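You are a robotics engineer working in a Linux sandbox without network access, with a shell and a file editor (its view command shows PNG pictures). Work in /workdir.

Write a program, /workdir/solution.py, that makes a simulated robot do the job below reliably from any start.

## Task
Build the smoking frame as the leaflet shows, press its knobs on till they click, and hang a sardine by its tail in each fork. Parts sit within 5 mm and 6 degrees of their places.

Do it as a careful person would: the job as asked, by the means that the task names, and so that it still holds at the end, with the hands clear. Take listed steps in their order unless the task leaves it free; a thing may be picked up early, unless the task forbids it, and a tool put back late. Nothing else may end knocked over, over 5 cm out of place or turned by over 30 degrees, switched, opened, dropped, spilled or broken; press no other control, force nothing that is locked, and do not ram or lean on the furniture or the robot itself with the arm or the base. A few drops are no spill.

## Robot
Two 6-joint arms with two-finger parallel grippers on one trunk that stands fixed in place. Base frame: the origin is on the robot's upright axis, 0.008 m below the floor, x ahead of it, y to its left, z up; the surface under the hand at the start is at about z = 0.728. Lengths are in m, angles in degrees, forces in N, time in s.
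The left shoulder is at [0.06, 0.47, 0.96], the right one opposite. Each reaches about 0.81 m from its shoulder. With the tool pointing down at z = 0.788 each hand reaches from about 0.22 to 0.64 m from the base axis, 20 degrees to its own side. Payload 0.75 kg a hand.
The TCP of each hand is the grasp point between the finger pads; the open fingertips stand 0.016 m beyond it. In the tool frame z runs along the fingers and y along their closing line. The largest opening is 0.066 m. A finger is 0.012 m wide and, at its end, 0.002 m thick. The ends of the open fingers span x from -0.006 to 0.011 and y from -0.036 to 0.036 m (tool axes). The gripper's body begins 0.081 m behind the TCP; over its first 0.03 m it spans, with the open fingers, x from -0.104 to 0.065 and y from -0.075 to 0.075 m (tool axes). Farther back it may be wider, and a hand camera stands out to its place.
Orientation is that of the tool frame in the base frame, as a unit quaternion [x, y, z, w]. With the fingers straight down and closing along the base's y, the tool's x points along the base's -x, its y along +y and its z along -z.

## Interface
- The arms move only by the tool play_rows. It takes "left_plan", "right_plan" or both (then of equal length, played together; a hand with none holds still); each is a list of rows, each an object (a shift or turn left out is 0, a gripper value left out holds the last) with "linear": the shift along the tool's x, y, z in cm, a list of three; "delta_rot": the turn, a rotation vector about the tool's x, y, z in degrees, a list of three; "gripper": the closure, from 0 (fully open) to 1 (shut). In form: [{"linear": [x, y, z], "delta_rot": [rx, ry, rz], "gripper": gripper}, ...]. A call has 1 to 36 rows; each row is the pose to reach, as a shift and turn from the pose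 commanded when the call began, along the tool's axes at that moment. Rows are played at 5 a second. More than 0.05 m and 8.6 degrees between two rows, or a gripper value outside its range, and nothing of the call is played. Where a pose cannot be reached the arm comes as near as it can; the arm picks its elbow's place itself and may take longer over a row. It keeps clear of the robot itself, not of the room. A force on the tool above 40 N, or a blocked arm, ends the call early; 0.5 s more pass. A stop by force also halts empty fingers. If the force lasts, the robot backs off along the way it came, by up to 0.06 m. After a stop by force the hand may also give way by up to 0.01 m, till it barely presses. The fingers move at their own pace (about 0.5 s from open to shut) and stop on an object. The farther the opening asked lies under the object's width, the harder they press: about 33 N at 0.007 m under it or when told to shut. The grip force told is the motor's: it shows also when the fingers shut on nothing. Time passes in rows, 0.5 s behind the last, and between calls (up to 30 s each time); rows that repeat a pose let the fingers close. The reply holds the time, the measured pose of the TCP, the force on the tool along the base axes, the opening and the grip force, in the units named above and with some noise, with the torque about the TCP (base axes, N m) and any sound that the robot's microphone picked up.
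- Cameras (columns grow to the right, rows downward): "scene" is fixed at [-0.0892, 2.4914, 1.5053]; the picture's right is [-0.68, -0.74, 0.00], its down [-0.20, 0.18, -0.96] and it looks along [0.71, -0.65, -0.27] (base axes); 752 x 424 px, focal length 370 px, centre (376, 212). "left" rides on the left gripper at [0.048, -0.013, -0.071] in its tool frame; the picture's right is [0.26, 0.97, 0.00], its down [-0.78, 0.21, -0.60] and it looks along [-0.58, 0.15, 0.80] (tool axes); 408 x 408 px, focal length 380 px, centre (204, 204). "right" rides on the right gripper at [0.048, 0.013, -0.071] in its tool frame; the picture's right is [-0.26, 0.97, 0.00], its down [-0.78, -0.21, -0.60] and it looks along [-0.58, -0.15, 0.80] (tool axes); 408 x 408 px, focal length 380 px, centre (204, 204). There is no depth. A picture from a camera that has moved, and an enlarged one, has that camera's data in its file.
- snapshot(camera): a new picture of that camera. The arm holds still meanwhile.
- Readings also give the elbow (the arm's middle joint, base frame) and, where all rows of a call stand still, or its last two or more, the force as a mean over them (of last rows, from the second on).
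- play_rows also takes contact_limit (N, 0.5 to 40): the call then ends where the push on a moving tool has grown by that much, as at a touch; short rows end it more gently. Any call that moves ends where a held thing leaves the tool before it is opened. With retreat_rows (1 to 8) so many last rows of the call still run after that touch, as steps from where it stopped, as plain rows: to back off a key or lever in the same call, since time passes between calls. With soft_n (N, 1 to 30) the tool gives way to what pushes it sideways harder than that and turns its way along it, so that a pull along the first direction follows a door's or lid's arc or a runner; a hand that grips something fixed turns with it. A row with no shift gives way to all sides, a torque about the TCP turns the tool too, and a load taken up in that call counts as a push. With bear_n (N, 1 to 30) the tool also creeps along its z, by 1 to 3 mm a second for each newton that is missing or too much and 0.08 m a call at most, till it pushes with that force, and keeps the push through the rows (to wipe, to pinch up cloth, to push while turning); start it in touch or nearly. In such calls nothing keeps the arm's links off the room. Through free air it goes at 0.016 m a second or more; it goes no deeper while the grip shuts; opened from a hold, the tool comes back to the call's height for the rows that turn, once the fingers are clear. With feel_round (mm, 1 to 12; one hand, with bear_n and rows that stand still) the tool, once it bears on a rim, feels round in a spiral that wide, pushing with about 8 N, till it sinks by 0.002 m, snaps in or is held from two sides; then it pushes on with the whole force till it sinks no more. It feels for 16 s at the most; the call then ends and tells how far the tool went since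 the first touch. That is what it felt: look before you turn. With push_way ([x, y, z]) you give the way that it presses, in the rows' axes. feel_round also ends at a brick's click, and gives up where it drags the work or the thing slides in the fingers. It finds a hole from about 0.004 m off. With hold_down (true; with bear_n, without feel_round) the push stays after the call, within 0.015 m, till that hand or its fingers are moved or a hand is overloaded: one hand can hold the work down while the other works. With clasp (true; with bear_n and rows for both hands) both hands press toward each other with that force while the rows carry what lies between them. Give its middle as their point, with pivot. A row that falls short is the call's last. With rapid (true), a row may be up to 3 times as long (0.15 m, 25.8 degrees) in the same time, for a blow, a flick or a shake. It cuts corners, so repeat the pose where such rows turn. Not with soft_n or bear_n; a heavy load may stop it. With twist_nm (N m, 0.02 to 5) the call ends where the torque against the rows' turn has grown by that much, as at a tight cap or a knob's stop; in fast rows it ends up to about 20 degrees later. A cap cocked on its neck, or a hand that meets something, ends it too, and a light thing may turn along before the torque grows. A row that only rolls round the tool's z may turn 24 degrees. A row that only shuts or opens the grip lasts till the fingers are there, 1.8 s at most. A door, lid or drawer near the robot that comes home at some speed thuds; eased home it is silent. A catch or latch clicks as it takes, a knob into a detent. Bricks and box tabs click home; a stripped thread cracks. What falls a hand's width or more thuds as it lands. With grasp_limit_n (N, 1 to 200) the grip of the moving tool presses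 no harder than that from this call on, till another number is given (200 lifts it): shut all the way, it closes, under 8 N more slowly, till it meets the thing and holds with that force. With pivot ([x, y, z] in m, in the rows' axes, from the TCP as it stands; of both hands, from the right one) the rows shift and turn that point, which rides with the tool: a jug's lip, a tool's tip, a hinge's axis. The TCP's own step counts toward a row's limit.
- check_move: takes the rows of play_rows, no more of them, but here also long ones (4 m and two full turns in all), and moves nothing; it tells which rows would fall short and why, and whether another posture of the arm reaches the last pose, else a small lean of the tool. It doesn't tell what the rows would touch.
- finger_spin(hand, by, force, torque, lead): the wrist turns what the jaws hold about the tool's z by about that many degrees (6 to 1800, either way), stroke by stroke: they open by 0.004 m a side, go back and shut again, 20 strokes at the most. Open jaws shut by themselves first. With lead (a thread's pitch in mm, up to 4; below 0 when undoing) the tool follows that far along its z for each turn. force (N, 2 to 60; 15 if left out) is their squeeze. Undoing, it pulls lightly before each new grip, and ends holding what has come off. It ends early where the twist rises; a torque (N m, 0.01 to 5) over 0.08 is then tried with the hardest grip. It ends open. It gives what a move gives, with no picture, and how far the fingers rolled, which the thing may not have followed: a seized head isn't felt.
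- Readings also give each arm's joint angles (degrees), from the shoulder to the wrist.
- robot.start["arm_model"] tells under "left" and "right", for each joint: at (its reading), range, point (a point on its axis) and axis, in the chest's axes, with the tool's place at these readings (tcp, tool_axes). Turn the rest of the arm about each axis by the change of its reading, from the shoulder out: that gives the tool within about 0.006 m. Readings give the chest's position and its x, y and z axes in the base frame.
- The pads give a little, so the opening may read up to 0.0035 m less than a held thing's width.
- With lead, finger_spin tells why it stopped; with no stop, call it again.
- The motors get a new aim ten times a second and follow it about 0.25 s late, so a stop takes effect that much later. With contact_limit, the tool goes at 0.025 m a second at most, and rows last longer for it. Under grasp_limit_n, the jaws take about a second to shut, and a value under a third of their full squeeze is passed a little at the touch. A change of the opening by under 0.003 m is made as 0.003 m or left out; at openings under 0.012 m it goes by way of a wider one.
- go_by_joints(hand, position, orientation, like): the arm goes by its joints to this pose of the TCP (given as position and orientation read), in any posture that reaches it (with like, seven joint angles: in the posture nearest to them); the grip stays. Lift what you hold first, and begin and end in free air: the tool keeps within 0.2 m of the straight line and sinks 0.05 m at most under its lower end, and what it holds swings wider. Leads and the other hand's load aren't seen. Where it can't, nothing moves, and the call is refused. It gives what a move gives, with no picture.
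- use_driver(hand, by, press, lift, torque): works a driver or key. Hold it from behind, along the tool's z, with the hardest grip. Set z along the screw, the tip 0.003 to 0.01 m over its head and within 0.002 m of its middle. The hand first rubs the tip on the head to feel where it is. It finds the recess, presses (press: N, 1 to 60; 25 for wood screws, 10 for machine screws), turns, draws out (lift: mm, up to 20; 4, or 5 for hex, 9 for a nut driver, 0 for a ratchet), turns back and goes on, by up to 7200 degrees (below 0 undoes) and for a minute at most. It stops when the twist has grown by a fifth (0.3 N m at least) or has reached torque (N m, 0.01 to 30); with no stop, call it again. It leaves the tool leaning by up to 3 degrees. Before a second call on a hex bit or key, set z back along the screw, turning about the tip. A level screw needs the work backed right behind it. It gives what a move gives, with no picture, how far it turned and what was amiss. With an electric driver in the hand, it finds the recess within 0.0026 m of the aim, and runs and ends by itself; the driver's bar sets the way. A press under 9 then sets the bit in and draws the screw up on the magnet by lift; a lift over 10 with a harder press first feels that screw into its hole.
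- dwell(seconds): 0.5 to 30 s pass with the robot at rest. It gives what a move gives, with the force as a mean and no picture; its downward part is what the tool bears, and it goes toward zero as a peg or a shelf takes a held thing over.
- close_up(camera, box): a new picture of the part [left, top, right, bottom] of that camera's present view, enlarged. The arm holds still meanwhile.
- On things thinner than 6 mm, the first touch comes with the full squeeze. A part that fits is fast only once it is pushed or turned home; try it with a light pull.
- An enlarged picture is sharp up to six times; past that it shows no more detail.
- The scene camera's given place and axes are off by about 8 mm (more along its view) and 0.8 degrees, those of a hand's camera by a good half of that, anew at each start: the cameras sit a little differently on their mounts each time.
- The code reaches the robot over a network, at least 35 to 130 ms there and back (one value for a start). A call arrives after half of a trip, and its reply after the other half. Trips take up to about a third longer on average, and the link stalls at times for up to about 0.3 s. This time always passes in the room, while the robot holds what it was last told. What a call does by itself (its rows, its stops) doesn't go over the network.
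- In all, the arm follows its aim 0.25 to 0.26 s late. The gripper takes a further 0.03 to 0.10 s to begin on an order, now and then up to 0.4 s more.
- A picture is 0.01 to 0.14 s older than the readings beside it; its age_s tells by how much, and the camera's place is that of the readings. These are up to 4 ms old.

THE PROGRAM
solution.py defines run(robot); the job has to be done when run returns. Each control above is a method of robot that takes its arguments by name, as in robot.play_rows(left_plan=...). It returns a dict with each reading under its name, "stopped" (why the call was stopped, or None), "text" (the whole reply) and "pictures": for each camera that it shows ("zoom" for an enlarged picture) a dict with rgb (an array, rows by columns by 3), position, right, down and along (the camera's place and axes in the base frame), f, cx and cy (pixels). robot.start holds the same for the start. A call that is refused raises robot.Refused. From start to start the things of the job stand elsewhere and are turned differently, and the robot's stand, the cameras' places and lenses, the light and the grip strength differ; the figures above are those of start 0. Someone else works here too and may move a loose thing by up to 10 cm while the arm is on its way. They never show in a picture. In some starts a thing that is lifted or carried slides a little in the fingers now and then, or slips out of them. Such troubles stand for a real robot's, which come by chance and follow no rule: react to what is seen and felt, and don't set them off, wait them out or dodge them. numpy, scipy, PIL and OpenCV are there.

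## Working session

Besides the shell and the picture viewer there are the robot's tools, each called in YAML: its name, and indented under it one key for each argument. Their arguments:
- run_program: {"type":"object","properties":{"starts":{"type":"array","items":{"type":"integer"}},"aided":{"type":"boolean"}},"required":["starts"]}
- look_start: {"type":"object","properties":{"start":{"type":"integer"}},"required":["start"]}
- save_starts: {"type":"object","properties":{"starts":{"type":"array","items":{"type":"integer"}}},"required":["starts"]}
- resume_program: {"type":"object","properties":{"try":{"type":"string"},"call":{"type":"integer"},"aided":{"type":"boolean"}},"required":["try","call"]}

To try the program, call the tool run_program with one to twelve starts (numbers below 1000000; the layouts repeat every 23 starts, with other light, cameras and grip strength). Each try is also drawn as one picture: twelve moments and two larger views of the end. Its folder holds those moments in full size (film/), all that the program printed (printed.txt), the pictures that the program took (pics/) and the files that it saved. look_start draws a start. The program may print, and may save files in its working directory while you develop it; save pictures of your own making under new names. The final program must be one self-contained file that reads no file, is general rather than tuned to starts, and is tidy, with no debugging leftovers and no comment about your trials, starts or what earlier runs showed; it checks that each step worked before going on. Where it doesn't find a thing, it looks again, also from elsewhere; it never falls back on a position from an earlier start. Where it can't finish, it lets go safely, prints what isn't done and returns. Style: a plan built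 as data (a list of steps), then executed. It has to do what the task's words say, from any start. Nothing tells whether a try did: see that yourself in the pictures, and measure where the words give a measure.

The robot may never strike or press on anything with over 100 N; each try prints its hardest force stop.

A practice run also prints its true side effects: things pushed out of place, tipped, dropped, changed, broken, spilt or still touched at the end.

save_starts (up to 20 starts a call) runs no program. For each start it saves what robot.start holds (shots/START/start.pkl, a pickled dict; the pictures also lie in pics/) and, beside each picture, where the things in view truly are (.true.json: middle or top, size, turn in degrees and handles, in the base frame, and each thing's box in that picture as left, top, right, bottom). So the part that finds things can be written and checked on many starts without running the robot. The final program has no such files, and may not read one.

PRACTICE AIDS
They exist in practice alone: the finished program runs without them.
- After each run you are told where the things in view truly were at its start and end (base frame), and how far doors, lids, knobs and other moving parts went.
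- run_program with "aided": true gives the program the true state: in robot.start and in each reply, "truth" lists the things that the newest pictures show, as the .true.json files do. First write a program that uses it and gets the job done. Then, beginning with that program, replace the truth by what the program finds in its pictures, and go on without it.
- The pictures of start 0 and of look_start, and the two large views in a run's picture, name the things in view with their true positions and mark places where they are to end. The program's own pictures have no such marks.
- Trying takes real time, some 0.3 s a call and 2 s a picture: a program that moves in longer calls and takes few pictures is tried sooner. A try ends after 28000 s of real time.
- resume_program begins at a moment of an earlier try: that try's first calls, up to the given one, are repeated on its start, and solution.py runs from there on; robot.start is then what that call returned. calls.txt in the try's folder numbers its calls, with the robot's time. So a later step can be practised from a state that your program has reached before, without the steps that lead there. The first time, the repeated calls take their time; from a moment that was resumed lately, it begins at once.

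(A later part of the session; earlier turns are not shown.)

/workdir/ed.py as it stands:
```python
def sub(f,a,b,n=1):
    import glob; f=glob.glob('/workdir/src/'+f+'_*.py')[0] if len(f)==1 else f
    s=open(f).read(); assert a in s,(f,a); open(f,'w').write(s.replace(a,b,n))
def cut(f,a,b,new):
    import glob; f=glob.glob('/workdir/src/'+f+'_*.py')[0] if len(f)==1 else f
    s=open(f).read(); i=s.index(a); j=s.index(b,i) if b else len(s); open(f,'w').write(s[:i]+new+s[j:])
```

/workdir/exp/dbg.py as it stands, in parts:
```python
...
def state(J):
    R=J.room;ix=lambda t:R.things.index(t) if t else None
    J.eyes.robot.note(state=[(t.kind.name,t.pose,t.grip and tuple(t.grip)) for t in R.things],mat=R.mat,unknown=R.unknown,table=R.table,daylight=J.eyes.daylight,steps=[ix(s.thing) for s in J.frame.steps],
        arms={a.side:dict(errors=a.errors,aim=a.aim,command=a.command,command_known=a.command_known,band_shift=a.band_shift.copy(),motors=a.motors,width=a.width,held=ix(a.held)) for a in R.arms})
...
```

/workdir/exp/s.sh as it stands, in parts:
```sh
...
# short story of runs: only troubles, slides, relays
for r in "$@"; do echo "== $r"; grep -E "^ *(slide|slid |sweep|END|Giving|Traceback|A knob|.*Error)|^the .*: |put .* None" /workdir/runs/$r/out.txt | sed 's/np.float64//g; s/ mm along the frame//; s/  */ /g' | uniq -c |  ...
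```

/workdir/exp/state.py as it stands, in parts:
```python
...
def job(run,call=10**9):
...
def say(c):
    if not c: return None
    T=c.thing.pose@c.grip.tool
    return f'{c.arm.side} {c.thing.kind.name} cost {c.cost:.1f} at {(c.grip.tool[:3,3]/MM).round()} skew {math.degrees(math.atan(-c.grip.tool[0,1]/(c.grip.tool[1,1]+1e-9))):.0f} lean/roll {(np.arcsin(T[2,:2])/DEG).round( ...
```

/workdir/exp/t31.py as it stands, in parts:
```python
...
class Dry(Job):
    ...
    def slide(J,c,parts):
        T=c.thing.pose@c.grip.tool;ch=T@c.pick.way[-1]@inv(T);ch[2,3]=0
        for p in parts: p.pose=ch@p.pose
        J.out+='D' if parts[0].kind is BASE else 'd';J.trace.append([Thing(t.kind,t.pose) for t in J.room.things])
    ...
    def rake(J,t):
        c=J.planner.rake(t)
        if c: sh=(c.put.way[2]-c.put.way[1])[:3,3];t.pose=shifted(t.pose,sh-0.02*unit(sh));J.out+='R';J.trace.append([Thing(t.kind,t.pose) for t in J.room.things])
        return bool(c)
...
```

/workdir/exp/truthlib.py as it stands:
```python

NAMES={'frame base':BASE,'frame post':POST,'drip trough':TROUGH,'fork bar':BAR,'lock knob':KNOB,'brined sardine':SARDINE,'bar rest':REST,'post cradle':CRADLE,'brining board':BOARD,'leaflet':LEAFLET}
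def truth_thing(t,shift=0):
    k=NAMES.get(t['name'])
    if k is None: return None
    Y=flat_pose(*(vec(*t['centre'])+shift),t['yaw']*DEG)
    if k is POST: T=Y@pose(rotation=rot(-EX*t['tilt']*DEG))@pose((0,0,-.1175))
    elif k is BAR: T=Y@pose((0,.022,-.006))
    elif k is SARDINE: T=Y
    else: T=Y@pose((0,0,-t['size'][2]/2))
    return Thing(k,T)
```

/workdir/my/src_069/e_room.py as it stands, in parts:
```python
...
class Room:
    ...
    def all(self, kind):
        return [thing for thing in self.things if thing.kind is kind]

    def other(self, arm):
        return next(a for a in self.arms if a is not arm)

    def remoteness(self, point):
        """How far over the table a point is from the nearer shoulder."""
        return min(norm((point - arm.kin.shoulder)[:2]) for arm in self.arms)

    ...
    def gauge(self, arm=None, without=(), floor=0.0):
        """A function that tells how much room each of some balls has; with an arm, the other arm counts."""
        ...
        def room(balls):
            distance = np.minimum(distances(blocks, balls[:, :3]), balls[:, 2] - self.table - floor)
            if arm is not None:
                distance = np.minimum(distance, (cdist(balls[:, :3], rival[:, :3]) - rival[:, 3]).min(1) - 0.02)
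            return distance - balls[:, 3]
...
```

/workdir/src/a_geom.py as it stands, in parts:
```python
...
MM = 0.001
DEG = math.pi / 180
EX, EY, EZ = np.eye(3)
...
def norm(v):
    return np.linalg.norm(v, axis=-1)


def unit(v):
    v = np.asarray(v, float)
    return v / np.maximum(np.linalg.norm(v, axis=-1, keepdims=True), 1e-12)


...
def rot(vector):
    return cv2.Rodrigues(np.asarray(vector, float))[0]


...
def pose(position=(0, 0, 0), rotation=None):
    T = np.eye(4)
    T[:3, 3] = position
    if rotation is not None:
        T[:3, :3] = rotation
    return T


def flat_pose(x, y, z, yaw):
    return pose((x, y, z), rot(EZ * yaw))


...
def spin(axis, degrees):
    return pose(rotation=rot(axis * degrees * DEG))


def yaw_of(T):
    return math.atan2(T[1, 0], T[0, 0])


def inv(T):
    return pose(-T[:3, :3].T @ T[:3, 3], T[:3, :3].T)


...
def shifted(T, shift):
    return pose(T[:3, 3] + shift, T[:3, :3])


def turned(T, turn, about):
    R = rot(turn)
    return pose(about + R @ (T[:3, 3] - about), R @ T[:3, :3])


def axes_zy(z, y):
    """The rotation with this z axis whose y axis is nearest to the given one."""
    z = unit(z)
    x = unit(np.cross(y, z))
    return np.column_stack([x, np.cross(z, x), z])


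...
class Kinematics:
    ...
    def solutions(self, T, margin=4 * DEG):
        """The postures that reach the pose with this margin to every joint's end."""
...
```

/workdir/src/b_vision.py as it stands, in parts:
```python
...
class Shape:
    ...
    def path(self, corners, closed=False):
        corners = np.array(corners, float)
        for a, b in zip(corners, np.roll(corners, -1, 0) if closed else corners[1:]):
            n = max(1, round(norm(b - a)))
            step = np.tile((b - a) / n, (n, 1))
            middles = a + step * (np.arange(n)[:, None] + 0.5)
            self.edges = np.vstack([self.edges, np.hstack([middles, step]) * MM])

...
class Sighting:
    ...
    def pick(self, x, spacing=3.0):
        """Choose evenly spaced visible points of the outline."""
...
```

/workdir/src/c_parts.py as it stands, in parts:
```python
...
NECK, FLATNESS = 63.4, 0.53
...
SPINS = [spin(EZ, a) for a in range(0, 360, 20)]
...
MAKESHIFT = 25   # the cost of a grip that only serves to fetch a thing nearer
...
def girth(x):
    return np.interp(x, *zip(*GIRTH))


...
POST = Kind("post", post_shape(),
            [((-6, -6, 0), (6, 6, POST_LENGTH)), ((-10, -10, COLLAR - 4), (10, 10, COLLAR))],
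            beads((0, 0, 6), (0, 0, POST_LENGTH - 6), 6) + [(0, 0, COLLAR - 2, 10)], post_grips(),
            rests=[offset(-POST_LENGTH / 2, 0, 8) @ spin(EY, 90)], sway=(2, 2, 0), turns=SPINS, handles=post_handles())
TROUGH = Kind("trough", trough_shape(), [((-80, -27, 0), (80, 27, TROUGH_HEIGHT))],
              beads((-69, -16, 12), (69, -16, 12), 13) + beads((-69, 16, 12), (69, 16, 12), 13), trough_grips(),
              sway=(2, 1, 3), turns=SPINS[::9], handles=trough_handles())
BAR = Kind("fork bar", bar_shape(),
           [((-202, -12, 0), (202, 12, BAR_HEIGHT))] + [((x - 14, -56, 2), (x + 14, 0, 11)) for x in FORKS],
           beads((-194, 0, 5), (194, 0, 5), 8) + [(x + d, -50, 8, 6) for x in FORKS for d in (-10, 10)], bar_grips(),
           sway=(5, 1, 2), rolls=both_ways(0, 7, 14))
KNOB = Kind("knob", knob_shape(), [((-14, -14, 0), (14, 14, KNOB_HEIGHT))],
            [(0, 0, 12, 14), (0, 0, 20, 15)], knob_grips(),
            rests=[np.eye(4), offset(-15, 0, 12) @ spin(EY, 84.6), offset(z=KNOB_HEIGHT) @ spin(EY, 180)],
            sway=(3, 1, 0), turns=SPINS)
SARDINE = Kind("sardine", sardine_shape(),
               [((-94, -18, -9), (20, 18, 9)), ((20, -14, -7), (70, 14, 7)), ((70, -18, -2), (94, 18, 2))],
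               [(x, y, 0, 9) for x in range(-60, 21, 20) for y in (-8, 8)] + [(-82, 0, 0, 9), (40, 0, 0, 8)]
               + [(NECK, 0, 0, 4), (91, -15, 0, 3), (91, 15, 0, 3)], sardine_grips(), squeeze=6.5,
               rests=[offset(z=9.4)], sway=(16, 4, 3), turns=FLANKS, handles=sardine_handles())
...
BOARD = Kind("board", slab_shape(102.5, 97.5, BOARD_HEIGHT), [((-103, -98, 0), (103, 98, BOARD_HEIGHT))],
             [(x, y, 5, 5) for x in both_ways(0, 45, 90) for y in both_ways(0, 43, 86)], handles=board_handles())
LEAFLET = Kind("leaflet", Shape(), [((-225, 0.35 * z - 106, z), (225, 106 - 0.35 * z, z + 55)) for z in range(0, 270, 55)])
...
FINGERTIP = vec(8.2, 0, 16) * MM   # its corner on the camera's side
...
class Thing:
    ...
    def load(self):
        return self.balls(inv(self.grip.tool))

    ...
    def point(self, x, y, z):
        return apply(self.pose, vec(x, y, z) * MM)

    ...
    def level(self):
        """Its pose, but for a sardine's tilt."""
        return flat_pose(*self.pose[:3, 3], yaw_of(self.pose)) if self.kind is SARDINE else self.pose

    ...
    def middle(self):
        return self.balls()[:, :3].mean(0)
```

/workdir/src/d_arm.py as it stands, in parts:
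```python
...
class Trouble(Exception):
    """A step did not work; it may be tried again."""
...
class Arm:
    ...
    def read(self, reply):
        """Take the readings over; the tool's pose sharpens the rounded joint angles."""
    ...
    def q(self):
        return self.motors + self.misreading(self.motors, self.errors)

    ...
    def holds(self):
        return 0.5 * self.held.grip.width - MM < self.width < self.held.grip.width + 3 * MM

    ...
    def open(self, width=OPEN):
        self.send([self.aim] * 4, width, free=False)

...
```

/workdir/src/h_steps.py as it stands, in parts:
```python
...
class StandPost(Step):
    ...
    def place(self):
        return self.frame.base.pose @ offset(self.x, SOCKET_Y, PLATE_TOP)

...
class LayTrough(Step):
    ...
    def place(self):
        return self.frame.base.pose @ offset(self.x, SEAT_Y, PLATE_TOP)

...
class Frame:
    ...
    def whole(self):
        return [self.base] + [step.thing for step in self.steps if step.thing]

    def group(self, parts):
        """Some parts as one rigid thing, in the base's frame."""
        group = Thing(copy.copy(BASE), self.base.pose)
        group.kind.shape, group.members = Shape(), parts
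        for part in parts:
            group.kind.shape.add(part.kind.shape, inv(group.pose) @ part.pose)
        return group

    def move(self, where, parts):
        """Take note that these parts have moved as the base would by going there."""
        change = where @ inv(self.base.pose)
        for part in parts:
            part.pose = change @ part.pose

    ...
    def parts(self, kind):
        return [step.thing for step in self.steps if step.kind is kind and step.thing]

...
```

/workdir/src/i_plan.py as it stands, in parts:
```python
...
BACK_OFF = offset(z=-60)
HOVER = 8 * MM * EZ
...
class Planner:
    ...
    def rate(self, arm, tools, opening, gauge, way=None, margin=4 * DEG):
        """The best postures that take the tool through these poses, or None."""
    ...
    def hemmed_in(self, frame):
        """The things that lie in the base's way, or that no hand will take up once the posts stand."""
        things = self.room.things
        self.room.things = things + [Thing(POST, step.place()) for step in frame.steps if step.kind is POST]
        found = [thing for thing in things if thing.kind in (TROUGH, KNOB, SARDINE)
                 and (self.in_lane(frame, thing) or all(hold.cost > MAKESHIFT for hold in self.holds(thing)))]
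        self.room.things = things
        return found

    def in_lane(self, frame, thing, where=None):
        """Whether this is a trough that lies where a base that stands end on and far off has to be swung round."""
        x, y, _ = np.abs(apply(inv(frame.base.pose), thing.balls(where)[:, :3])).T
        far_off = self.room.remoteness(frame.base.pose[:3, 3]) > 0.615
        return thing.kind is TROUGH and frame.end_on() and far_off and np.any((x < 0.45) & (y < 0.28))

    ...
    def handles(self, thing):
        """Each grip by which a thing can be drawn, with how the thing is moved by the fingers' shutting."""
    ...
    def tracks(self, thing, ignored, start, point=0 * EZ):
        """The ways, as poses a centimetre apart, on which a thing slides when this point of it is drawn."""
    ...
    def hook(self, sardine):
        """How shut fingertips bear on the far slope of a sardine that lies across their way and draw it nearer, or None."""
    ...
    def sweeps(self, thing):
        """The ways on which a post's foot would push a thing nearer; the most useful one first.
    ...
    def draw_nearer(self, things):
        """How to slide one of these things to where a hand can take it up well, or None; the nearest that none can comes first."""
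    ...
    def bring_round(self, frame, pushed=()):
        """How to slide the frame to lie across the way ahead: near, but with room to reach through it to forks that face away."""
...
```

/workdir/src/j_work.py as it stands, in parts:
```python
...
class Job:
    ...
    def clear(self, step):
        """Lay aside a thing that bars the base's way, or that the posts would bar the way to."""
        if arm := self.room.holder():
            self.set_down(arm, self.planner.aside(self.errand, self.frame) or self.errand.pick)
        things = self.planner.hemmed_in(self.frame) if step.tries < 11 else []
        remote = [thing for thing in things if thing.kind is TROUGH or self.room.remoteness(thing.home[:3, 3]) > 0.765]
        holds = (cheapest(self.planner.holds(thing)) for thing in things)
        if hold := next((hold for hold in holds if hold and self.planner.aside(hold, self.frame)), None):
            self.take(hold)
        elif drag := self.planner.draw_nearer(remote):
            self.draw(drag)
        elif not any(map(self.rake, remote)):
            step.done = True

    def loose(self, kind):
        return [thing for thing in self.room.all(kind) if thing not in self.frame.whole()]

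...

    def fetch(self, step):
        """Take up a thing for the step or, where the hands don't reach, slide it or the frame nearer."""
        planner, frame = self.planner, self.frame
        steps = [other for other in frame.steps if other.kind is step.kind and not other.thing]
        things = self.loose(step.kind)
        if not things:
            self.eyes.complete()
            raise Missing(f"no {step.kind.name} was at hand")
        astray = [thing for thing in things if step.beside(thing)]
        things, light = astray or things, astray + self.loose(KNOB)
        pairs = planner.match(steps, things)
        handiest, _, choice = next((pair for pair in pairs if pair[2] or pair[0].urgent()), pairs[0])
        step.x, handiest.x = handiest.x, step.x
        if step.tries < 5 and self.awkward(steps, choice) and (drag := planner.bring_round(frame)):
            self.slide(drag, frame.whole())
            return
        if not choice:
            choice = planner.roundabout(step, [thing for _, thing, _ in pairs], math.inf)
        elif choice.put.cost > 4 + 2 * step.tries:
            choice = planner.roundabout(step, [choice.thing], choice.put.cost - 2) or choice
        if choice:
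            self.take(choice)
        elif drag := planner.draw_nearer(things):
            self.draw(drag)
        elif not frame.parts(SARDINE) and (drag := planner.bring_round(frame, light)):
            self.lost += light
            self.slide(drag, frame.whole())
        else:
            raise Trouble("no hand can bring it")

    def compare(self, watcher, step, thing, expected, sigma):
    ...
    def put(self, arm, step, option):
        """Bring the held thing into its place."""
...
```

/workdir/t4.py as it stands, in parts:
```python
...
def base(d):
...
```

```bash
cd /workdir && sed -n 150,329p src/c_parts.py; cat > exp/t112.py <<'EOF'
exec(open('/workdir/exp/state.py').read())
import time
J=job('076_start120933',150);R=J.room;P=J.planner;F=J.frame
F.base.pose=flat_pose(0.590,-0.392,F.base.pose[2,3],-43*DEG)
def fill(s):
    t=J.loose(s.kind)[0] if s.kind is not SARDINE else max(J.loose(SARDINE),key=lambda t:norm(t.middle[:2]-(0.657,0.003)))
    t.pose=s.place()@s.upright;s.thing=t;s.done=True
for s in F.steps:
    if s.kind and not(s.kind is SARDINE and s.x==145): fill(s)
t=J.loose(SARDINE)[0]
if __name__=='__main__':
  print(t.pose,t.middle,R.remoteness(t.middle),[a.kin.shoulder for a in R.arms])
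  H=P.handles(t);print(len(H),len(SARDINE.handles))
  for arm in R.arms:
    g=R.gauge(without=[t])
    for grip,swing in H:
        tool=t.pose@grip.tool
        if tool[2,2]<-0.4 and len(arm.kin.solutions(tool,1.5*DEG)):
            a=P.rate(arm,[tool@BACK_OFF,tool],grip.opening,g,margin=1.5*DEG);b=P.rate(arm,[tool@BACK_OFF,tool],grip.opening,lambda b:b[:,3]*9,margin=1.5*DEG)
            print(arm.side,(grip.tool[:3,3]/MM).round(),tool[:3,2].round(2),a and round(a.cost,1),b and round(b.cost,1),(arm.kin.solutions(tool,1.5*DEG)[0]/DEG).round(),a and len(list(P.tracks(t,R.all(BOARD),swing@t.pose))))
  print(say(P.hook(t)))
EOF
timeout 400 python3 exp/t112.py 2>&1 | sed 's/np.float64//g' | tail -50
```

```text
            for grip in grips((0, 0, z), -EZ, T[:3, 1], 28, 10, both_ways(*leans), room=8)]


def trough_grips():
    """Across the middle or, if nothing else is within reach, by an end's wall."""
    return ([grip for x in both_ways(0, 20, 40)
             for grip in grips((x, 0, 18), -EZ, EY, 54, 6, both_ways(0, 15, 30, 40, 48), cost=(x / 20) ** 2)]
            + [grip for x, y in itertools.product(both_ways(79.4), both_ways(0, 8))
               for grip in grips((x, y, 18), -EZ, EX, 1.2, 6, both_ways(35, 42, 50), cost=MAKESHIFT + abs(y) / 4)])


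def bar_grips():
    """Across the bar's middle, or across the two prongs of a fork next to it; the higher ones serve when it lies on the mat."""
    found = [grip for up in (0, 2.5, 4.5) for grip in grips((0, 0, 4 + up), -EZ, EY, 16, 5, both_ways(0, 15, 30, 40), room=7, cost=up)]
    for x, (y, z) in itertools.product(FORKS[2:4], ((-19, 5.6), (-33, 7.1))):
        found += grips((x, y, z), -EZ, EX, 18.4, 6, both_ways(0, 15, 30, 42, 54), room=6, cost=(y / 20) ** 2)
        found += grips((x, y, z + 5), -EZ, EX, 18.4, 6, both_ways(6, 20, 36), room=6, cost=(y / 20) ** 2 + 7)
    return found


def girth(x):
    return np.interp(x, *zip(*GIRTH))


def sardine_grips():
    return [grip for way in (EZ, -EZ) for x, cost in ((-20, 0), (-35, 0.5), (0, 1))
            for grip in grips((x, 0, 0), way, EY, 2 * girth(x), 5.5,
                              both_ways(0, 10, 20, 30, 42, 52), room=7, cost=cost)]


def base_handles():
    """A socket, or the rim of a seat."""
    return ([grip for x, T in itertools.product(both_ways(SOCKET_X), SPINS[:9])
             for grip in grips((x, SOCKET_Y, 27), -EZ, T[:3, 1], 22, 8, both_ways(0, 20, 35, 50))]
            + [grip for x, y in itertools.product(both_ways(40, 80, 120, 150), both_ways(30.3))
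               for grip in grips((x, SEAT_Y + y, 14), -EZ, EY, 1, 3, both_ways(30, 48), cost=2)])


def post_handles():
    """Just above the socket."""
    return [grip for T in SPINS for grip in grips((0, 0, 50), -T[:3, 0], T[:3, 1], 12, 7, (-30, -42), room=8)]


def trough_handles():
    """Across an end, or by an end's wall."""
    return [grip for side in (1, -1) for grip in grips((side * 68, 0, 18), -EZ, EY, 54, 6, both_ways(30, 42, 52))
            + grips((side * 79.4, 0, 21), -EZ, EX, 1.2, 6, both_ways(20, 32, 42))]


def sardine_handles():
    """By the head, the middle or the tail's root; a hand from askew behind an end turns the fish into line as it shuts."""
    found, places = [], ((-72, -1, 1), (-26, 0, 0), (48, 1, 1))
    for (end, outward, cost), skew, roll in itertools.product(places, both_ways(0, 25, 42, 52), both_ways(0, 8, 16)):
        x, T = end * (1 - abs(skew) / 200), spin(EZ, skew) @ spin(EX, roll)
        if outward or not skew:
            leans = outward * vec(30, 42, 50) if skew else both_ways(0, 15, 30, 42, 50)
            found += grips((x, 0, -4.5), -T[:3, 2], T[:3, 1], 2 * girth(x), 4, leans,
                           room=6 + abs(skew) / 2.5, cost=cost + (roll / 12) ** 2 + (skew / 40) ** 4)
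    return found


def board_handles():
    """Beside the middle of an edge."""
    return [grip for k, half in enumerate((102.5, 97.5) * 2) for out, along, _ in [spin(EZ, 90 * k)[:3, :3].T]
            for grip in grips(out * (half + 17) + 4.5 * EZ, -EZ, along, 0, 0, both_ways(0, 15, 30), room=25)]


def knob_presses():
    """The shut fingers with their lowest corner a little above the head."""
    return [Grip(offset(z=KNOB_HEIGHT + 6) @ T @ spin(EY, 180 + lean) @ offset(5 * np.sign(lean) - 3.1, 0, -16), 0, 0, (lean / 35) ** 2)
            for T in SPINS for lean in both_ways(0, 15, 30, 45, 58)]


def beads(a, b, radius):
    """Balls along a line."""
    return [(*p, radius) for p in np.linspace(a, b, 2 + int(norm(vec(*a) - b) / max(1.5 * radius, 12)))]


class Kind:
    """Boxes cover a thing as an obstacle and balls as a load; squeeze is the grip it bears (N).

    Rests are the poses in which it lies on a flat top, and sway is how far it may be turned out of
    them (degrees). Turns leave it as it was. Handles are grips by which it is drawn over the table.
    Rolls are the angles through which the fingers may turn it about its length as they shut.
    """

    def __init__(self, name, shape, boxes, balls=(), grips=(), squeeze=200,
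                 rests=(np.eye(4),), sway=(0.5, 0.5, 3), turns=(np.eye(4),), handles=(), rolls=(0,)):
        self.name, self.shape, self.boxes, self.grips, self.squeeze = name, shape, boxes, grips, squeeze
        self.rests, self.sway, self.turns, self.handles, self.rolls = rests, sway, turns, handles, rolls
        self.balls = np.array(balls, float).reshape(-1, 4) * MM


BASE = Kind("base", base_shape(),
            [((-210, -55, 0), (210, 55, PLATE_TOP))]
            + [((x - 11, SOCKET_Y - 11, 0), (x + 11, SOCKET_Y + 11, SOCKET_TOP)) for x in both_ways(SOCKET_X)],
            [(x, y, PLATE_TOP, 0) for x in (-210, 210) for y in (-55, 55)] + [(0, 0, PLATE_TOP, 0)]
            + [(x, SOCKET_Y, SOCKET_TOP - 11, 11) for x in both_ways(SOCKET_X)], handles=base_handles())
POST = Kind("post", post_shape(),
            [((-6, -6, 0), (6, 6, POST_LENGTH)), ((-10, -10, COLLAR - 4), (10, 10, COLLAR))],
            beads((0, 0, 6), (0, 0, POST_LENGTH - 6), 6) + [(0, 0, COLLAR - 2, 10)], post_grips(),
            rests=[offset(-POST_LENGTH / 2, 0, 8) @ spin(EY, 90)], sway=(2, 2, 0), turns=SPINS, handles=post_handles())
TROUGH = Kind("trough", trough_shape(), [((-80, -27, 0), (80, 27, TROUGH_HEIGHT))],
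              beads((-69, -16, 12), (69, -16, 12), 13) + beads((-69, 16, 12), (69, 16, 12), 13), trough_grips(),
              sway=(2, 1, 3), turns=SPINS[::9], handles=trough_handles())
BAR = Kind("fork bar", bar_shape(),
           [((-202, -12, 0), (202, 12, BAR_HEIGHT))] + [((x - 14, -56, 2), (x + 14, 0, 11)) for x in FORKS],
           beads((-194, 0, 5), (194, 0, 5), 8) + [(x + d, -50, 8, 6) for x in FORKS for d in (-10, 10)], bar_grips(),
           sway=(5, 1, 2), rolls=both_ways(0, 7, 14))
KNOB = Kind("knob", knob_shape(), [((-14, -14, 0), (14, 14, KNOB_HEIGHT))],
            [(0, 0, 12, 14), (0, 0, 20, 15)], knob_grips(),
            rests=[np.eye(4), offset(-15, 0, 12) @ spin(EY, 84.6), offset(z=KNOB_HEIGHT) @ spin(EY, 180)],
            sway=(3, 1, 0), turns=SPINS)
SARDINE = Kind("sardine", sardine_shape(),
               [((-94, -18, -9), (20, 18, 9)), ((20, -14, -7), (70, 14, 7)), ((70, -18, -2), (94, 18, 2))],
               [(x, y, 0, 9) for x in range(-60, 21, 20) for y in (-8, 8)] + [(-82, 0, 0, 9), (40, 0, 0, 8)]
               + [(NECK, 0, 0, 4), (91, -15, 0, 3), (91, 15, 0, 3)], sardine_grips(), squeeze=6.5,
               rests=[offset(z=9.4)], sway=(16, 4, 3), turns=FLANKS, handles=sardine_handles())
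CRADLE = Kind("cradle", slab_shape(80, 22, 4),
              [((-80, -22, 0), (80, 22, 4))] + [((x - 8, -15, 0), (x + 8, 15, 18)) for x in (-66, 66)],
              [(x, y, 2, 2) for x in range(-70, 71, 20) for y in (-15, 15)])
REST = Kind("bar rest", Shape(), [((-124, -8, 0), (124, 8, 5))] + [((x - 9, -18, 0), (x + 9, 18, REST_HEIGHT)) for x in (-115, 115)])
BOARD = Kind("board", slab_shape(102.5, 97.5, BOARD_HEIGHT), [((-103, -98, 0), (103, 98, BOARD_HEIGHT))],
             [(x, y, 5, 5) for x in both_ways(0, 45, 90) for y in both_ways(0, 43, 86)], handles=board_handles())
LEAFLET = Kind("leaflet", Shape(), [((-225, 0.35 * z - 106, z), (225, 106 - 0.35 * z, z + 55)) for z in range(0, 270, 55)])

HAND = hand_shape()
FINGERTIP = vec(8.2, 0, 16) * MM   # its corner on the camera's side
FINGERS = {side: finger_shape(side) for side in (1, -1)}
FINGER_INSIDE = [(6.8, 0.3, 14.5), (-1, 0, 14.5), (3, 0, 14.5), (-4.5, 1.2, 4), (-10, 2.7, -11), (10, 4.5, 6), (13, 11.5, -9)]
FINGER_OUTSIDE = [(7.5, -1, 18), (-2.8, -1, 17), (3, -1, 17.5), (-7.8, 0.5, 4), (-13.3, 2, -11), (12, 7.5, 6), (15, 14.5, -9)]


class Thing:
    def __init__(self, kind, where):
        self.kind, self.pose, self.home = kind, where, where
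        self.grip, self.members = None, [self]

    def blocks(self):
        return [block(self.pose, low, high) for low, high in self.kind.boxes]

    def balls(self, where=None):
        balls = self.kind.balls
        return np.column_stack([apply(self.pose if where is None else where, balls[:, :3]), balls[:, 3]])

    def load(self):
        return self.balls(inv(self.grip.tool))

    def around(self, x, y, z, radius):
        """Points that span a ball about one of the thing's points, in millimetres."""
        return self.point(x, y, z) + np.vstack([np.eye(3), -np.eye(3)]) * radius * MM

    def extent(self, margin=15):
        """Points that span the whole thing."""
        corners = np.array(self.kind.boxes, float).reshape(-1, 3)
        return apply(self.pose, np.array(list(itertools.product(*zip(corners.min(0) - margin, corners.max(0) + margin)))) * MM)

    def covers(self, point):
        """Whether a point lies over the thing's first box."""
        low, high = vec(*self.kind.boxes[0])[:, :2] * MM
        local = apply(inv(self.pose), point)[:2]
        return np.all((low < local) & (local < high))

    def point(self, x, y, z):
        return apply(self.pose, vec(x, y, z) * MM)

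    @property
    def level(self):
        """Its pose, but for a sardine's tilt."""
        return flat_pose(*self.pose[:3, 3], yaw_of(self.pose)) if self.kind is SARDINE else self.pose

    @property
    def rolls(self):
        """Those of its kind; a sardine that lies a little tilted may be gripped as if it lay flat."""
        tilt = math.atan(-self.pose[2, 1] / self.pose[2, 2]) / DEG if self.kind is SARDINE else 0
        return (0, tilt) if 3 < abs(tilt) < 22 else self.kind.rolls

    @property
    def middle(self):
        return self.balls()[:, :3].mean(0)
[[ 0.031 -0.999 -0.024  0.662]
 [ 0.999  0.031  0.008  0.006]
 [-0.007 -0.024  1.     0.746]
 [ 0.     0.     0.     1.   ]] [0.662 0.006 0.746] 0.7608897378784704 [array([0.06 , 0.471, 0.962]), array([ 0.06 , -0.471,  0.958])]
624 630
right [-59.   9.  13.] [ 0.72  0.31 -0.62] 9.6 8.4 [  39.   69.   47.  -43.   18. -150.] 0
right [-59.   9.   9.] [ 0.67  0.38 -0.64] None None [  37.   69.   47.  -22.   15. -164.] None
right [-61.   7.  18.] [ 0.66  0.43 -0.62] None None [ 36.  67.  50.  -9.  12. -10.] None
right [-64.   8.  13.] [ 0.66  0.43 -0.62] None None [ 35.  67.  51. -10.  11. 170.] None
right [-62.   6.  13.] [ 0.59  0.49 -0.64] None None [ 34.  68.  47.  17.  15. -31.] None
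right [-64.   8.   9.] [ 0.59  0.49 -0.64] None None [ 34.  68.  49.  19.  14. 147.] None
right [-69.   5.  17.] [ 0.5   0.6  -0.62] None 3.5 [ 30.  68.  47.  48.  21. -79.] None
right [-72.   6.  12.] [ 0.5   0.6  -0.62] None 3.8 [30. 68. 48. 50. 21. 98.] None
None
```

```bash
cd /workdir && cat > exp/t113.py <<'EOF'
__name__='x';exec(open('/workdir/exp/t112.py').read())
sardine=t;self=P
for arm in R.arms:
        out, across = unit((sardine.middle - arm.kin.shoulder) * (1, 1, 0)), sardine.level[:3, 1]
        pull, hinge = -unit(out + across * np.sign(across @ out)), np.cross(EZ, out)
        shifts = [shift for shift in self.shifts(sardine, self.room.all(BOARD), 0.08) if unit(shift) @ pull > 0.87]
        print(arm.side,across@out,len(shifts))
        shift, gauge, choices = max(shifts, key=pull.dot), self.room.gauge(without=[sardine]), []
        for x, slope, lean in itertools.product((-50, -20, 10, 30), (24,), (28,35, 42, 45, 47)):
            skin = np.array([sardine.point(x, *T[:2, 0] * (1, FLATNESS) * girth(x)) for T in SPINS + list(SPINS @ spin(EZ, 10))])
            touch = skin[np.argmax(skin @ rot(hinge * slope * DEG) @ EZ)]
            tool = pose(touch + HOVER, axes_zy(rot(-hinge * lean * DEG) @ -EZ, hinge)) @ pose(-FINGERTIP)
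            way = [shifted(turned(tool, hinge * share * 14 * DEG, touch + HOVER), share * shift - HOVER) for share in np.linspace(0, 1, 8)]
            tools = [turned(tool, hinge * 9 * DEG, touch) @ BACK_OFF, tool, way[-1], shifted(way[-1], 0.05 * EZ)]
            a=self.rate(arm, tools, 0, gauge, None, 0.1 * DEG);b=self.rate(arm, tools, 0, lambda b:b[:,3]*9, None, 0.1 * DEG)
            print(x,lean,a and round(a.cost,1),b and round(b.cost,1),[[(q[[2,4]]/DEG).round() for q in arm.kin.solutions(T,0.1*DEG)][:1] for T in tools])
EOF
timeout 400 python3 exp/t113.py 2>&1 | sed 's/np.float64//g;s/array//g' | tail -50; grep -n "crank" src/*.py | head; grep -n "def steady" -A8 src/d_arm.py
```

```text
left -0.8099551927175188 9
-50 28 None None [[], [], [], []]
-50 35 None None [[], [], [], []]
-50 42 None None [[], [], [], []]
-50 45 None None [[], [], [], []]
-50 47 None None [[], [], [], []]
-20 28 None None [[], [], [], []]
-20 35 None None [[], [], [], []]
-20 42 None None [[], [], [], []]
-20 45 None None [[], [], [], []]
-20 47 None None [[], [], [], []]
10 28 None None [[], [], [], []]
10 35 None None [[], [], [], []]
10 42 None None [[], [], [], []]
10 45 None None [[], [], [([35., 45.])], [([35., 50.])]]
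10 47 None None [[], [], [([40., 40.])], [([40., 45.])]]
30 28 None None [[], [], [], []]
30 35 None None [[], [], [], []]
30 42 None None [[], [], [([38., 47.])], [([38., 52.])]]
30 45 None None [[([31., 46.])], [], [([45., 40.])], [([45., 45.])]]
30 47 None None [[([39., 40.])], [], [([49., 35.])], [([49., 40.])]]
right -0.7637443782149997 9
-50 28 None None [[], [], [], []]
-50 35 None None [[], [], [], []]
-50 42 None None [[([23., 55.])], [], [([43., 45.])], [([43., 50.])]]
-50 45 None None [[([37., 44.])], [], [([50., 38.])], [([49., 43.])]]
-50 47 None None [[([43., 39.])], [], [([53., 34.])], [([53., 39.])]]
-20 28 None None [[], [], [], []]
-20 35 None None [[], [], [], []]
-20 42 None None [[], [], [], [([23., 60.])]]
-20 45 None None [[], [], [([36., 45.])], [([36., 50.])]]
-20 47 None None [[([26., 47.])], [], [([41., 40.])], [([41., 45.])]]
10 28 None None [[], [], [], []]
10 35 None None [[], [], [], []]
10 42 None None [[], [], [], []]
10 45 None None [[], [], [], []]
10 47 None None [[], [], [], []]
30 28 None None [[], [], [], []]
30 35 None None [[], [], [], []]
30 42 None None [[], [], [], []]
30 45 None None [[], [], [], []]
30 47 None None [[], [], [], []]
src/a_geom.py:145:        self.crank = math.atan2(upper[0], upper[2]) - at[1]
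src/a_geom.py:160:        lean = q[1] + self.crank
src/a_geom.py:189:            q = vec(self.sign * waist, lean - self.crank, bend + self.crank,
src/i_plan.py:32:        return ((20 * DEG / q[4]) ** 6 + (32 * DEG / (q[2] - arm.kin.crank)) ** 4
113:    def steady(self, q):
114-        """Whether the arm's weight takes up the play of its shoulder."""
115-        return self.weight(q)[1] > 2.0
116-
117-    def body(self, errors):
118-        return self.nominal.altered(errors[16:19], errors[19:21], errors[21:24])
119-
120-    def learn(self, errors):
121-        self.errors, self.kin = errors, self.body(errors)
```

```bash
cd /workdir && cp -r src my/src_075 && cat > exp/e12.py <<'EOF'
import sys; sys.path.insert(0,'/workdir')
from ed import *
sub('e','''    def other(self, arm):
''','''    @contextlib.contextmanager
    def supposing(self, things):
        """Plan for a while as if these things were in the room."""
        real, self.things = self.things, things
        try:
            yield
        finally:
            self.things = real

    def other(self, arm):
''')
sub('i','''        self.room.things = things + [Thing(POST, step.place()) for step in frame.steps if step.kind is POST]
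        found = [thing for thing in things if thing.kind in (TROUGH, KNOB, SARDINE)
                 and (self.in_lane(frame, thing) or all(hold.cost > MAKESHIFT for hold in self.holds(thing)))]
        self.room.things = things
        return found
''','''        with self.room.supposing(things + [Thing(POST, step.place()) for step in frame.steps if step.kind is POST]):
            return [thing for thing in things if thing.kind in (TROUGH, KNOB, SARDINE)
                    and (self.in_lane(frame, thing) or all(hold.cost > MAKESHIFT for hold in self.holds(thing)))]

    def stranded(self, frame, thing):
        """Whether a thing that is hemmed in has to be brought nearer at once, since that may not be possible later."""
        room, remoteness = self.room, self.room.remoteness(thing.home[:3, 3])
        if thing.kind is TROUGH:
            return not (self.in_lane(frame, thing) and any(hold.cost < MAKESHIFT for hold in self.holds(thing)))
        with room.supposing([thing] + [other for other in room.things if not other.kind.grips]):
            return remoteness > 0.765 or remoteness > 0.7 and not self.holds(thing) and not self.draw_nearer([thing])
''')
sub('j','''        remote = [thing for thing in things if thing.kind is TROUGH or self.room.remoteness(thing.home[:3, 3]) > 0.765]
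''','''        remote = [thing for thing in things if self.planner.stranded(self.frame, thing)]
''')
sub('j','''        elif not frame.parts(SARDINE) and (drag := planner.bring_round(frame, light)):
            self.lost += light
            self.slide(drag, frame.whole())
        else:
            raise Trouble("no hand can bring it")
''','''        elif frame.parts(SARDINE) or not any(map(self.nudge_through, (light, light + self.loose(TROUGH)))):
            raise Trouble("no hand can bring it")
''')
sub('j','''    def fetch(self, step):
''','''    def nudge_through(self, pushed):
        """Slide the frame nearer, though these light things may lie in its way; False if that can't be done."""
        drag = self.planner.bring_round(self.frame, pushed)
        if drag:
            self.lost += pushed
            self.slide(drag, self.frame.whole())
        return bool(drag)

    def fetch(self, step):
''')
EOF
python3 exp/e12.py 2>&1 | tail -3; cat > exp/t114.py <<'EOF'
exec(open('/workdir/exp/state.py').read())
J=job('076_start120933',150);R=J.room;P=J.planner;F=J.frame
t0=time.time();H=P.hemmed_in(F);print(time.time()-t0)
for t in H:
    t0=time.time();s=P.stranded(F,t);print(t.kind.name,t.middle,s,round(time.time()-t0,1))
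    if s:
        print(say(P.draw_nearer([t])));c=P.rake(t);print(say(c),c and [T[:3,3].round(3) for T in c.put.way],round(time.time()-t0,1))
J=job('076_start120933');R=J.room;P=J.planner;F=J.frame
for i in range(3):
    c=P.bring_round(F,R.all(KNOB)) or P.bring_round(F,R.all(TROUGH))
    if not c: break
    tool=c.thing.pose@c.grip.tool
    F.move(tool@c.pick.way[-1]@inv(tool)@F.base.pose,F.whole())
    print(say(c),F.base.pose[:2,3],yaw_of(F.base.pose)/DEG)
EOF
timeout 400 python3 exp/t114.py 2>&1 | sed 's/np.float64//g;s/array//g' | tail -30; cat exp/t31.py | head -40
```

```text
0.7628231048583984
trough [ 0.487 -0.171  0.738] False 0.2
trough [ 0.432 -0.421  0.738] False 0.2
sardine [0.662 0.006 0.746] False 0.6
sardine [ 0.665 -0.68   0.737] False 0.0
sardine [0.595 0.01  0.746] False 1.7
right base cost 81.5 at [ 36. -41.  27.] skew -0 lean/roll [-30.   0.] q [ -6.  54.  69. -21.  31.  37.] n 12 [ 0.641 -0.407] -25.312149535523552
right base cost 75.7 at [76. 20. 27.] skew -0 lean/roll [-30.   0.] q [  9.  64.  47. -23.  46.  48.] n 8 [ 0.633 -0.463] -34.52747297918932
right post cost 56.5 at [-5. -4. 57.] skew 40 lean/roll [-60.   0.] q [  2.  34. 128. -53. -48.  17.] n 18 [ 0.567 -0.325] -48.472165953498006
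import os; os.environ['OMP_NUM_THREADS']='1';os.environ['OPENBLAS_NUM_THREADS']='1'
import sys; sys.path.insert(0,'/workdir')
from off import *
exec(open('exp/truthlib.py').read())
LAY,BS=pickle.load(open('my/lay.pkl','rb'));KN={k.name:k for k in NAMES.values()}
log,pics=load('016');NEW=pickle.load(open('my/lay2.pkl','rb'))
def world(s):
    L=Lookout(Fake(log,pics));B=BS[s];R=L.room;R.table=B[2,3];R.unknown=[]
    R.things=[Thing(KN[n],B@T) for n,T in LAY[s%23] if n!='leaflet']
    b=[t.middle for t in R.all(BOARD)];bar=R.all(BAR)[0];M=flat_pose(*bar.pose[:2,3],R.table,yaw_of(bar.pose)+math.pi/2)
    R.mat=bundle([block(M,(-100,-600,-999),(600,600,999))])
    if s%23 in NEW:
        R.things=[Thing(KN[n],B@T) for n,T in NEW[s%23][0]];M,h=NEW[s%23][1];R.mat=bundle([(inv(B@M),h)])
    R.unknown=R.unseen(-2000,2000,1100)
    F=Frame();F.base=R.all(BASE)[0]
    return L,F,Planner(R)
class Dry(Job):
    def __init__(J,L,F,P): J.eyes,J.frame,J.planner,J.room=L,F,P,L.room;J.out='';J.c=None;J.trace=[]
    def slide(J,c,parts):
        T=c.thing.pose@c.grip.tool;ch=T@c.pick.way[-1]@inv(T);ch[2,3]=0
        for p in parts: p.pose=ch@p.pose
        J.out+='D' if parts[0].kind is BASE else 'd';J.trace.append([Thing(t.kind,t.pose) for t in J.room.things])
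    def take(J,c): J.c=c
    def set_down(J,arm,o):
        arm.held.pose=o.way;J.out+='a' if o is not J.errand.pick else 'X';arm.held=None;J.trace.append([Thing(t.kind,t.pose) for t in J.room.things])
    def rake(J,t):
        c=J.planner.rake(t)
        if c: sh=(c.put.way[2]-c.put.way[1])[:3,3];t.pose=shifted(t.pose,sh-0.02*unit(sh));J.out+='R';J.trace.append([Thing(t.kind,t.pose) for t in J.room.things])
        return bool(c)
    def draw(J,c):
        if c.grip.width: return J.slide(c,[c.thing])
        T=c.thing.pose@c.grip.tool;c.thing.pose=shifted(c.thing.pose,(apply(T@c.pick.way[-1],FINGERTIP)-apply(T,FINGERTIP))*(1,1,0));J.out+='h' 
def one(s,keep=None):
    L,F,P=world(s);R=L.room;out=[];t0=time.time();J=Dry(L,F,P)
    st=F.steps[0]
    while not st.done:
        st.tries+=.5;J.c=None;J.clear(st)
        if J.c: J.c.arm.held=J.c.thing;J.c.thing.grip=J.c.grip;J.errand=J.c
    out.append(J.out or '.')
    for st in [s for s in F.steps if s.kind]:
```

```bash
cd /workdir && cat > exp/t115.py <<'EOF'
__name__='x';exec(open('/workdir/exp/t112.py').read())
for name,gone in dict(none=[],leaflet=R.all(LEAFLET),hung=F.parts(SARDINE),top=F.parts(SARDINE)+F.parts(BAR)+F.parts(KNOB),frame=F.whole()[1:]).items():
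    with R.supposing([o for o in R.things if o not in gone]): print(name,say(P.draw_nearer([t])))
J=job('076_start120933',150);R=J.room;P=J.planner;F=J.frame
for t in P.hemmed_in(F):
    c=P.draw_nearer([t]);print(t.kind.name,t.middle,round(R.remoteness(t.middle),3),len(P.holds(t)),say(c),c and (t.pose@c.grip.tool@c.pick.way[-1])[:3,3])
EOF
timeout 400 python3 exp/t115.py 2>&1 | sed 's/np.float64//g;s/array//g' | tail -30; sed -n 40,80p exp/t31.py; python3 -c "
import pickle;L,B=pickle.load(open('my/lay.pkl','rb'));print(len(B),sorted(B)[:5],sorted(B)[-5:]);print(sorted(pickle.load(open('my/lay2.pkl','rb'))))"
```

```text
none None
leaflet right sardine cost 19.5 at [-59.   9.  13.] skew -52 lean/roll [47. 16.] q [ 39.  69.  47. 137. -18.  30.] n 14
hung None
top None
frame right sardine cost 11.5 at [-69.   5.  17.] skew -25 lean/roll [-47. -16.] q [  30.   68.   47. -132.  -21.  101.] n 16
trough [ 0.487 -0.171  0.738] 0.522 87 right trough cost 1.1 at [-79.   6.  30.] skew 90 lean/roll [21.  0.] q [ 47.  47.  79. -17.  69. -40.] n 4 [ 0.403 -0.202  0.756]
trough [ 0.432 -0.421  0.738] 0.375 115 right trough cost 1.0 at [-79.  -6.  30.] skew -90 lean/roll [20. -0.] q [ -6.  37. 100.   2.  63.   5.] n 4 [ 0.406 -0.526  0.756]
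sardine [0.662 0.006 0.746] 0.761 0 None None
sardine [ 0.665 -0.68   0.737] 0.64 0 right sardine cost 3.8 at [44.  3. 14.] skew 25 lean/roll [-30.   8.] q [ -8.  58.  60. -33.  44.  82.] n 6 [ 0.614 -0.636  0.77 ]
sardine [0.595 0.01  0.746] 0.707 0 right sardine cost 17.6 at [-78.   1.  12.] skew -0 lean/roll [-41.  -8.] q [ 29.  64.  52.  47.  43. -89.] n 4 [ 0.582 -0.098  0.769]
    for st in [s for s in F.steps if s.kind]:
        st.tries=1
        J.out='';J.c=None;things=[t for t in R.all(st.kind) if t not in F.whole()]
        try:
            for k in range(9):
                if not J.c: J.fetch(st)
            if not J.c: raise Trouble()
            c=J.c;th=c.thing;p=c.put
            out.append(J.out+(f'{c.arm.side[0]}{c.cost:.0f}' if p else 'rel'))
        except Trouble:
            if not things: out.append('---');continue
            th=things[0];pk=any(P.picks(a,t,t.kind.grips) for a in R.arms for t in things);pt=any(f(g) for f in[P.putting(a,st) for a in R.arms] for g in st.kind.grips)
            out.append(J.out+('REL' if pk and pt else 'PUT' if pk else 'PIK' if pt else 'NON'))
        st.thing=th;th.pose=st.seat(th)
    if keep is not None: keep+=J.trace
    B=F.base.pose
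    return f'{s:3d} L{s%23:<2d} {BS[s][0,3]:.2f} {BS[s][1,3]:+.2f} {yaw_of(BS[s])/DEG:4.0f} '+' '.join(out)+(f' -> {B[0,3]:.2f} {B[1,3]:.2f} {yaw_of(B)/DEG:.0f}' if 'D' in ''.join(out) else '')+f' {time.time()-t0:.0f}s'
UNIQ=list({(s%23,round(BS[s][0,3]/.02),round(BS[s][1,3]/.02)):s for s in sorted(BS,reverse=True) if BS[s] is not None}.values())
if __name__=='__main__':
    import multiprocessing as mp
    ss=[int(a) for a in sys.argv[1:]] or sorted(UNIQ,key=lambda s:(s%23,s))
    with mp.Pool(2) as p:
        for r in p.imap(one,ss): print(r,flush=True)
138 [0, 1, 2, 3, 4] [2205, 2306, 2407, 2508, 2609]
[0, 1, 2, 3, 4, 5, 6, 7, 8, 9, 10, 11, 12, 13, 14, 15, 16, 17, 18, 19, 20, 21, 22]
```

```bash
cd /workdir && cat > exp/e13.py <<'EOF'
import sys; sys.path.insert(0,'/workdir')
from ed import *
sub('i','''things + [Thing(POST, step.place()) for step in frame.steps if step.kind is POST]):''','''things + frame.planned_posts()):''')
sub('i','''[thing] + [other for other in room.things if not other.kind.grips]):''','''[thing] + frame.planned_posts() + [other for other in room.things if not other.kind.grips]):''')
sub('h','''    def group(self, parts):
''','''    def planned_posts(self):
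        return [Thing(POST, step.place()) for step in self.steps if step.kind is POST]

    def group(self, parts):
''')
EOF
python3 exp/e13.py 2>&1 | tail -3; cat > exp/t116.py <<'EOF'
exec(open('/workdir/exp/state.py').read())
J=job('076_start120933',150);R=J.room;P=J.planner;F=J.frame
for where in (F.base.pose,flat_pose(0.590,-0.392,F.base.pose[2,3],-43*DEG),flat_pose(0.611,-0.396,F.base.pose[2,3],-47*DEG)):
  F.base.pose=where;print(where[:2,3])
  for t in P.hemmed_in(F):
    t0=time.time();s=P.stranded(F,t);print(t.kind.name,t.middle,s,round(time.time()-t0,1))
    if s:
        print(say(P.draw_nearer([t])));c=P.rake(t);print(say(c),c and [T[:3,3].round(3) for T in c.put.way],round(time.time()-t0,1),len(list(P.sweeps(t))))
EOF
timeout 400 python3 exp/t116.py 2>&1 | sed 's/np.float64//g;s/array//g' | tail -30
```

```text
[ 0.702 -0.431]
trough [ 0.487 -0.171  0.738] False 0.2
trough [ 0.432 -0.421  0.738] False 0.3
sardine [0.662 0.006 0.746] False 0.7
sardine [ 0.665 -0.68   0.737] False 0.0
sardine [0.595 0.01  0.746] False 1.8
[ 0.59  -0.392]
sardine [0.662 0.006 0.746] True 0.6
None
right post cost 5.4 at [ -7.   0. 152.] skew -0 lean/roll [30.  0.] q [-58.  36. 107.  22.  62.  25.] [([ 0.652, -0.015,  0.934]), ([ 0.652, -0.015,  0.874]), ([ 0.585, -0.003,  0.874]), ([ 0.643, -0.02 ,  0.874]), ([ 0.582, -0.017,  0.874]), ([ 0.64 , -0.034,  0.874]), ([ 0.58 , -0.031,  0.874]), ([ 0.638, -0.048,  0.874]), ([ 0.578, -0.044,  0.874]), ([ 0.635, -0.062,  0.874]), ([ 0.575, -0.058,  0.874]), ([ 0.633, -0.075,  0.874]), ([ 0.573, -0.072,  0.874]), ([ 0.631, -0.089,  0.874]), ([ 0.57 , -0.086,  0.874]), ([ 0.628, -0.103,  0.874]), ([ 0.568, -0.099,  0.874]), ([ 0.626, -0.117,  0.874]), ([ 0.565, -0.113,  0.874]), ([ 0.623, -0.131,  0.874]), ([ 0.563, -0.127,  0.874]), ([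 0.621, -0.144,  0.874]), ([ 0.561, -0.141,  0.874]), ([ 0.618, -0.158,  0.874]), ([ 0.558, -0.155,  0.874]), ([ 0.558, -0.155,  0.934])] 3.5 68
sardine [ 0.665 -0.68   0.737] False 0.0
sardine [0.595 0.01  0.746] False 1.7
[ 0.611 -0.396]
sardine [0.662 0.006 0.746] True 0.5
None
right post cost 5.4 at [ -7.   0. 152.] skew -0 lean/roll [30.  0.] q [-58.  36. 107.  22.  62.  25.] [([ 0.652, -0.015,  0.934]), ([ 0.652, -0.015,  0.874]), ([ 0.585, -0.003,  0.874]), ([ 0.643, -0.02 ,  0.874]), ([ 0.582, -0.017,  0.874]), ([ 0.64 , -0.034,  0.874]), ([ 0.58 , -0.031,  0.874]), ([ 0.638, -0.048,  0.874]), ([ 0.578, -0.044,  0.874]), ([ 0.635, -0.062,  0.874]), ([ 0.575, -0.058,  0.874]), ([ 0.633, -0.075,  0.874]), ([ 0.573, -0.072,  0.874]), ([ 0.631, -0.089,  0.874]), ([ 0.57 , -0.086,  0.874]), ([ 0.628, -0.103,  0.874]), ([ 0.568, -0.099,  0.874]), ([ 0.626, -0.117,  0.874]), ([ 0.565, -0.113,  0.874]), ([ 0.623, -0.131,  0.874]), ([ 0.563, -0.127,  0.874]), ([ 0.621, -0.144,  0.874]), ([ 0.561, -0.141,  0.874]), ([ 0.618, -0.158,  0.874]), ([ 0.558, -0.155,  0.874]), ([ 0.558, -0.155,  0.934])] 3.5 68
sardine [ 0.665 -0.68   0.737] False 0.0
sardine [0.595 0.01  0.746] False 1.6
```

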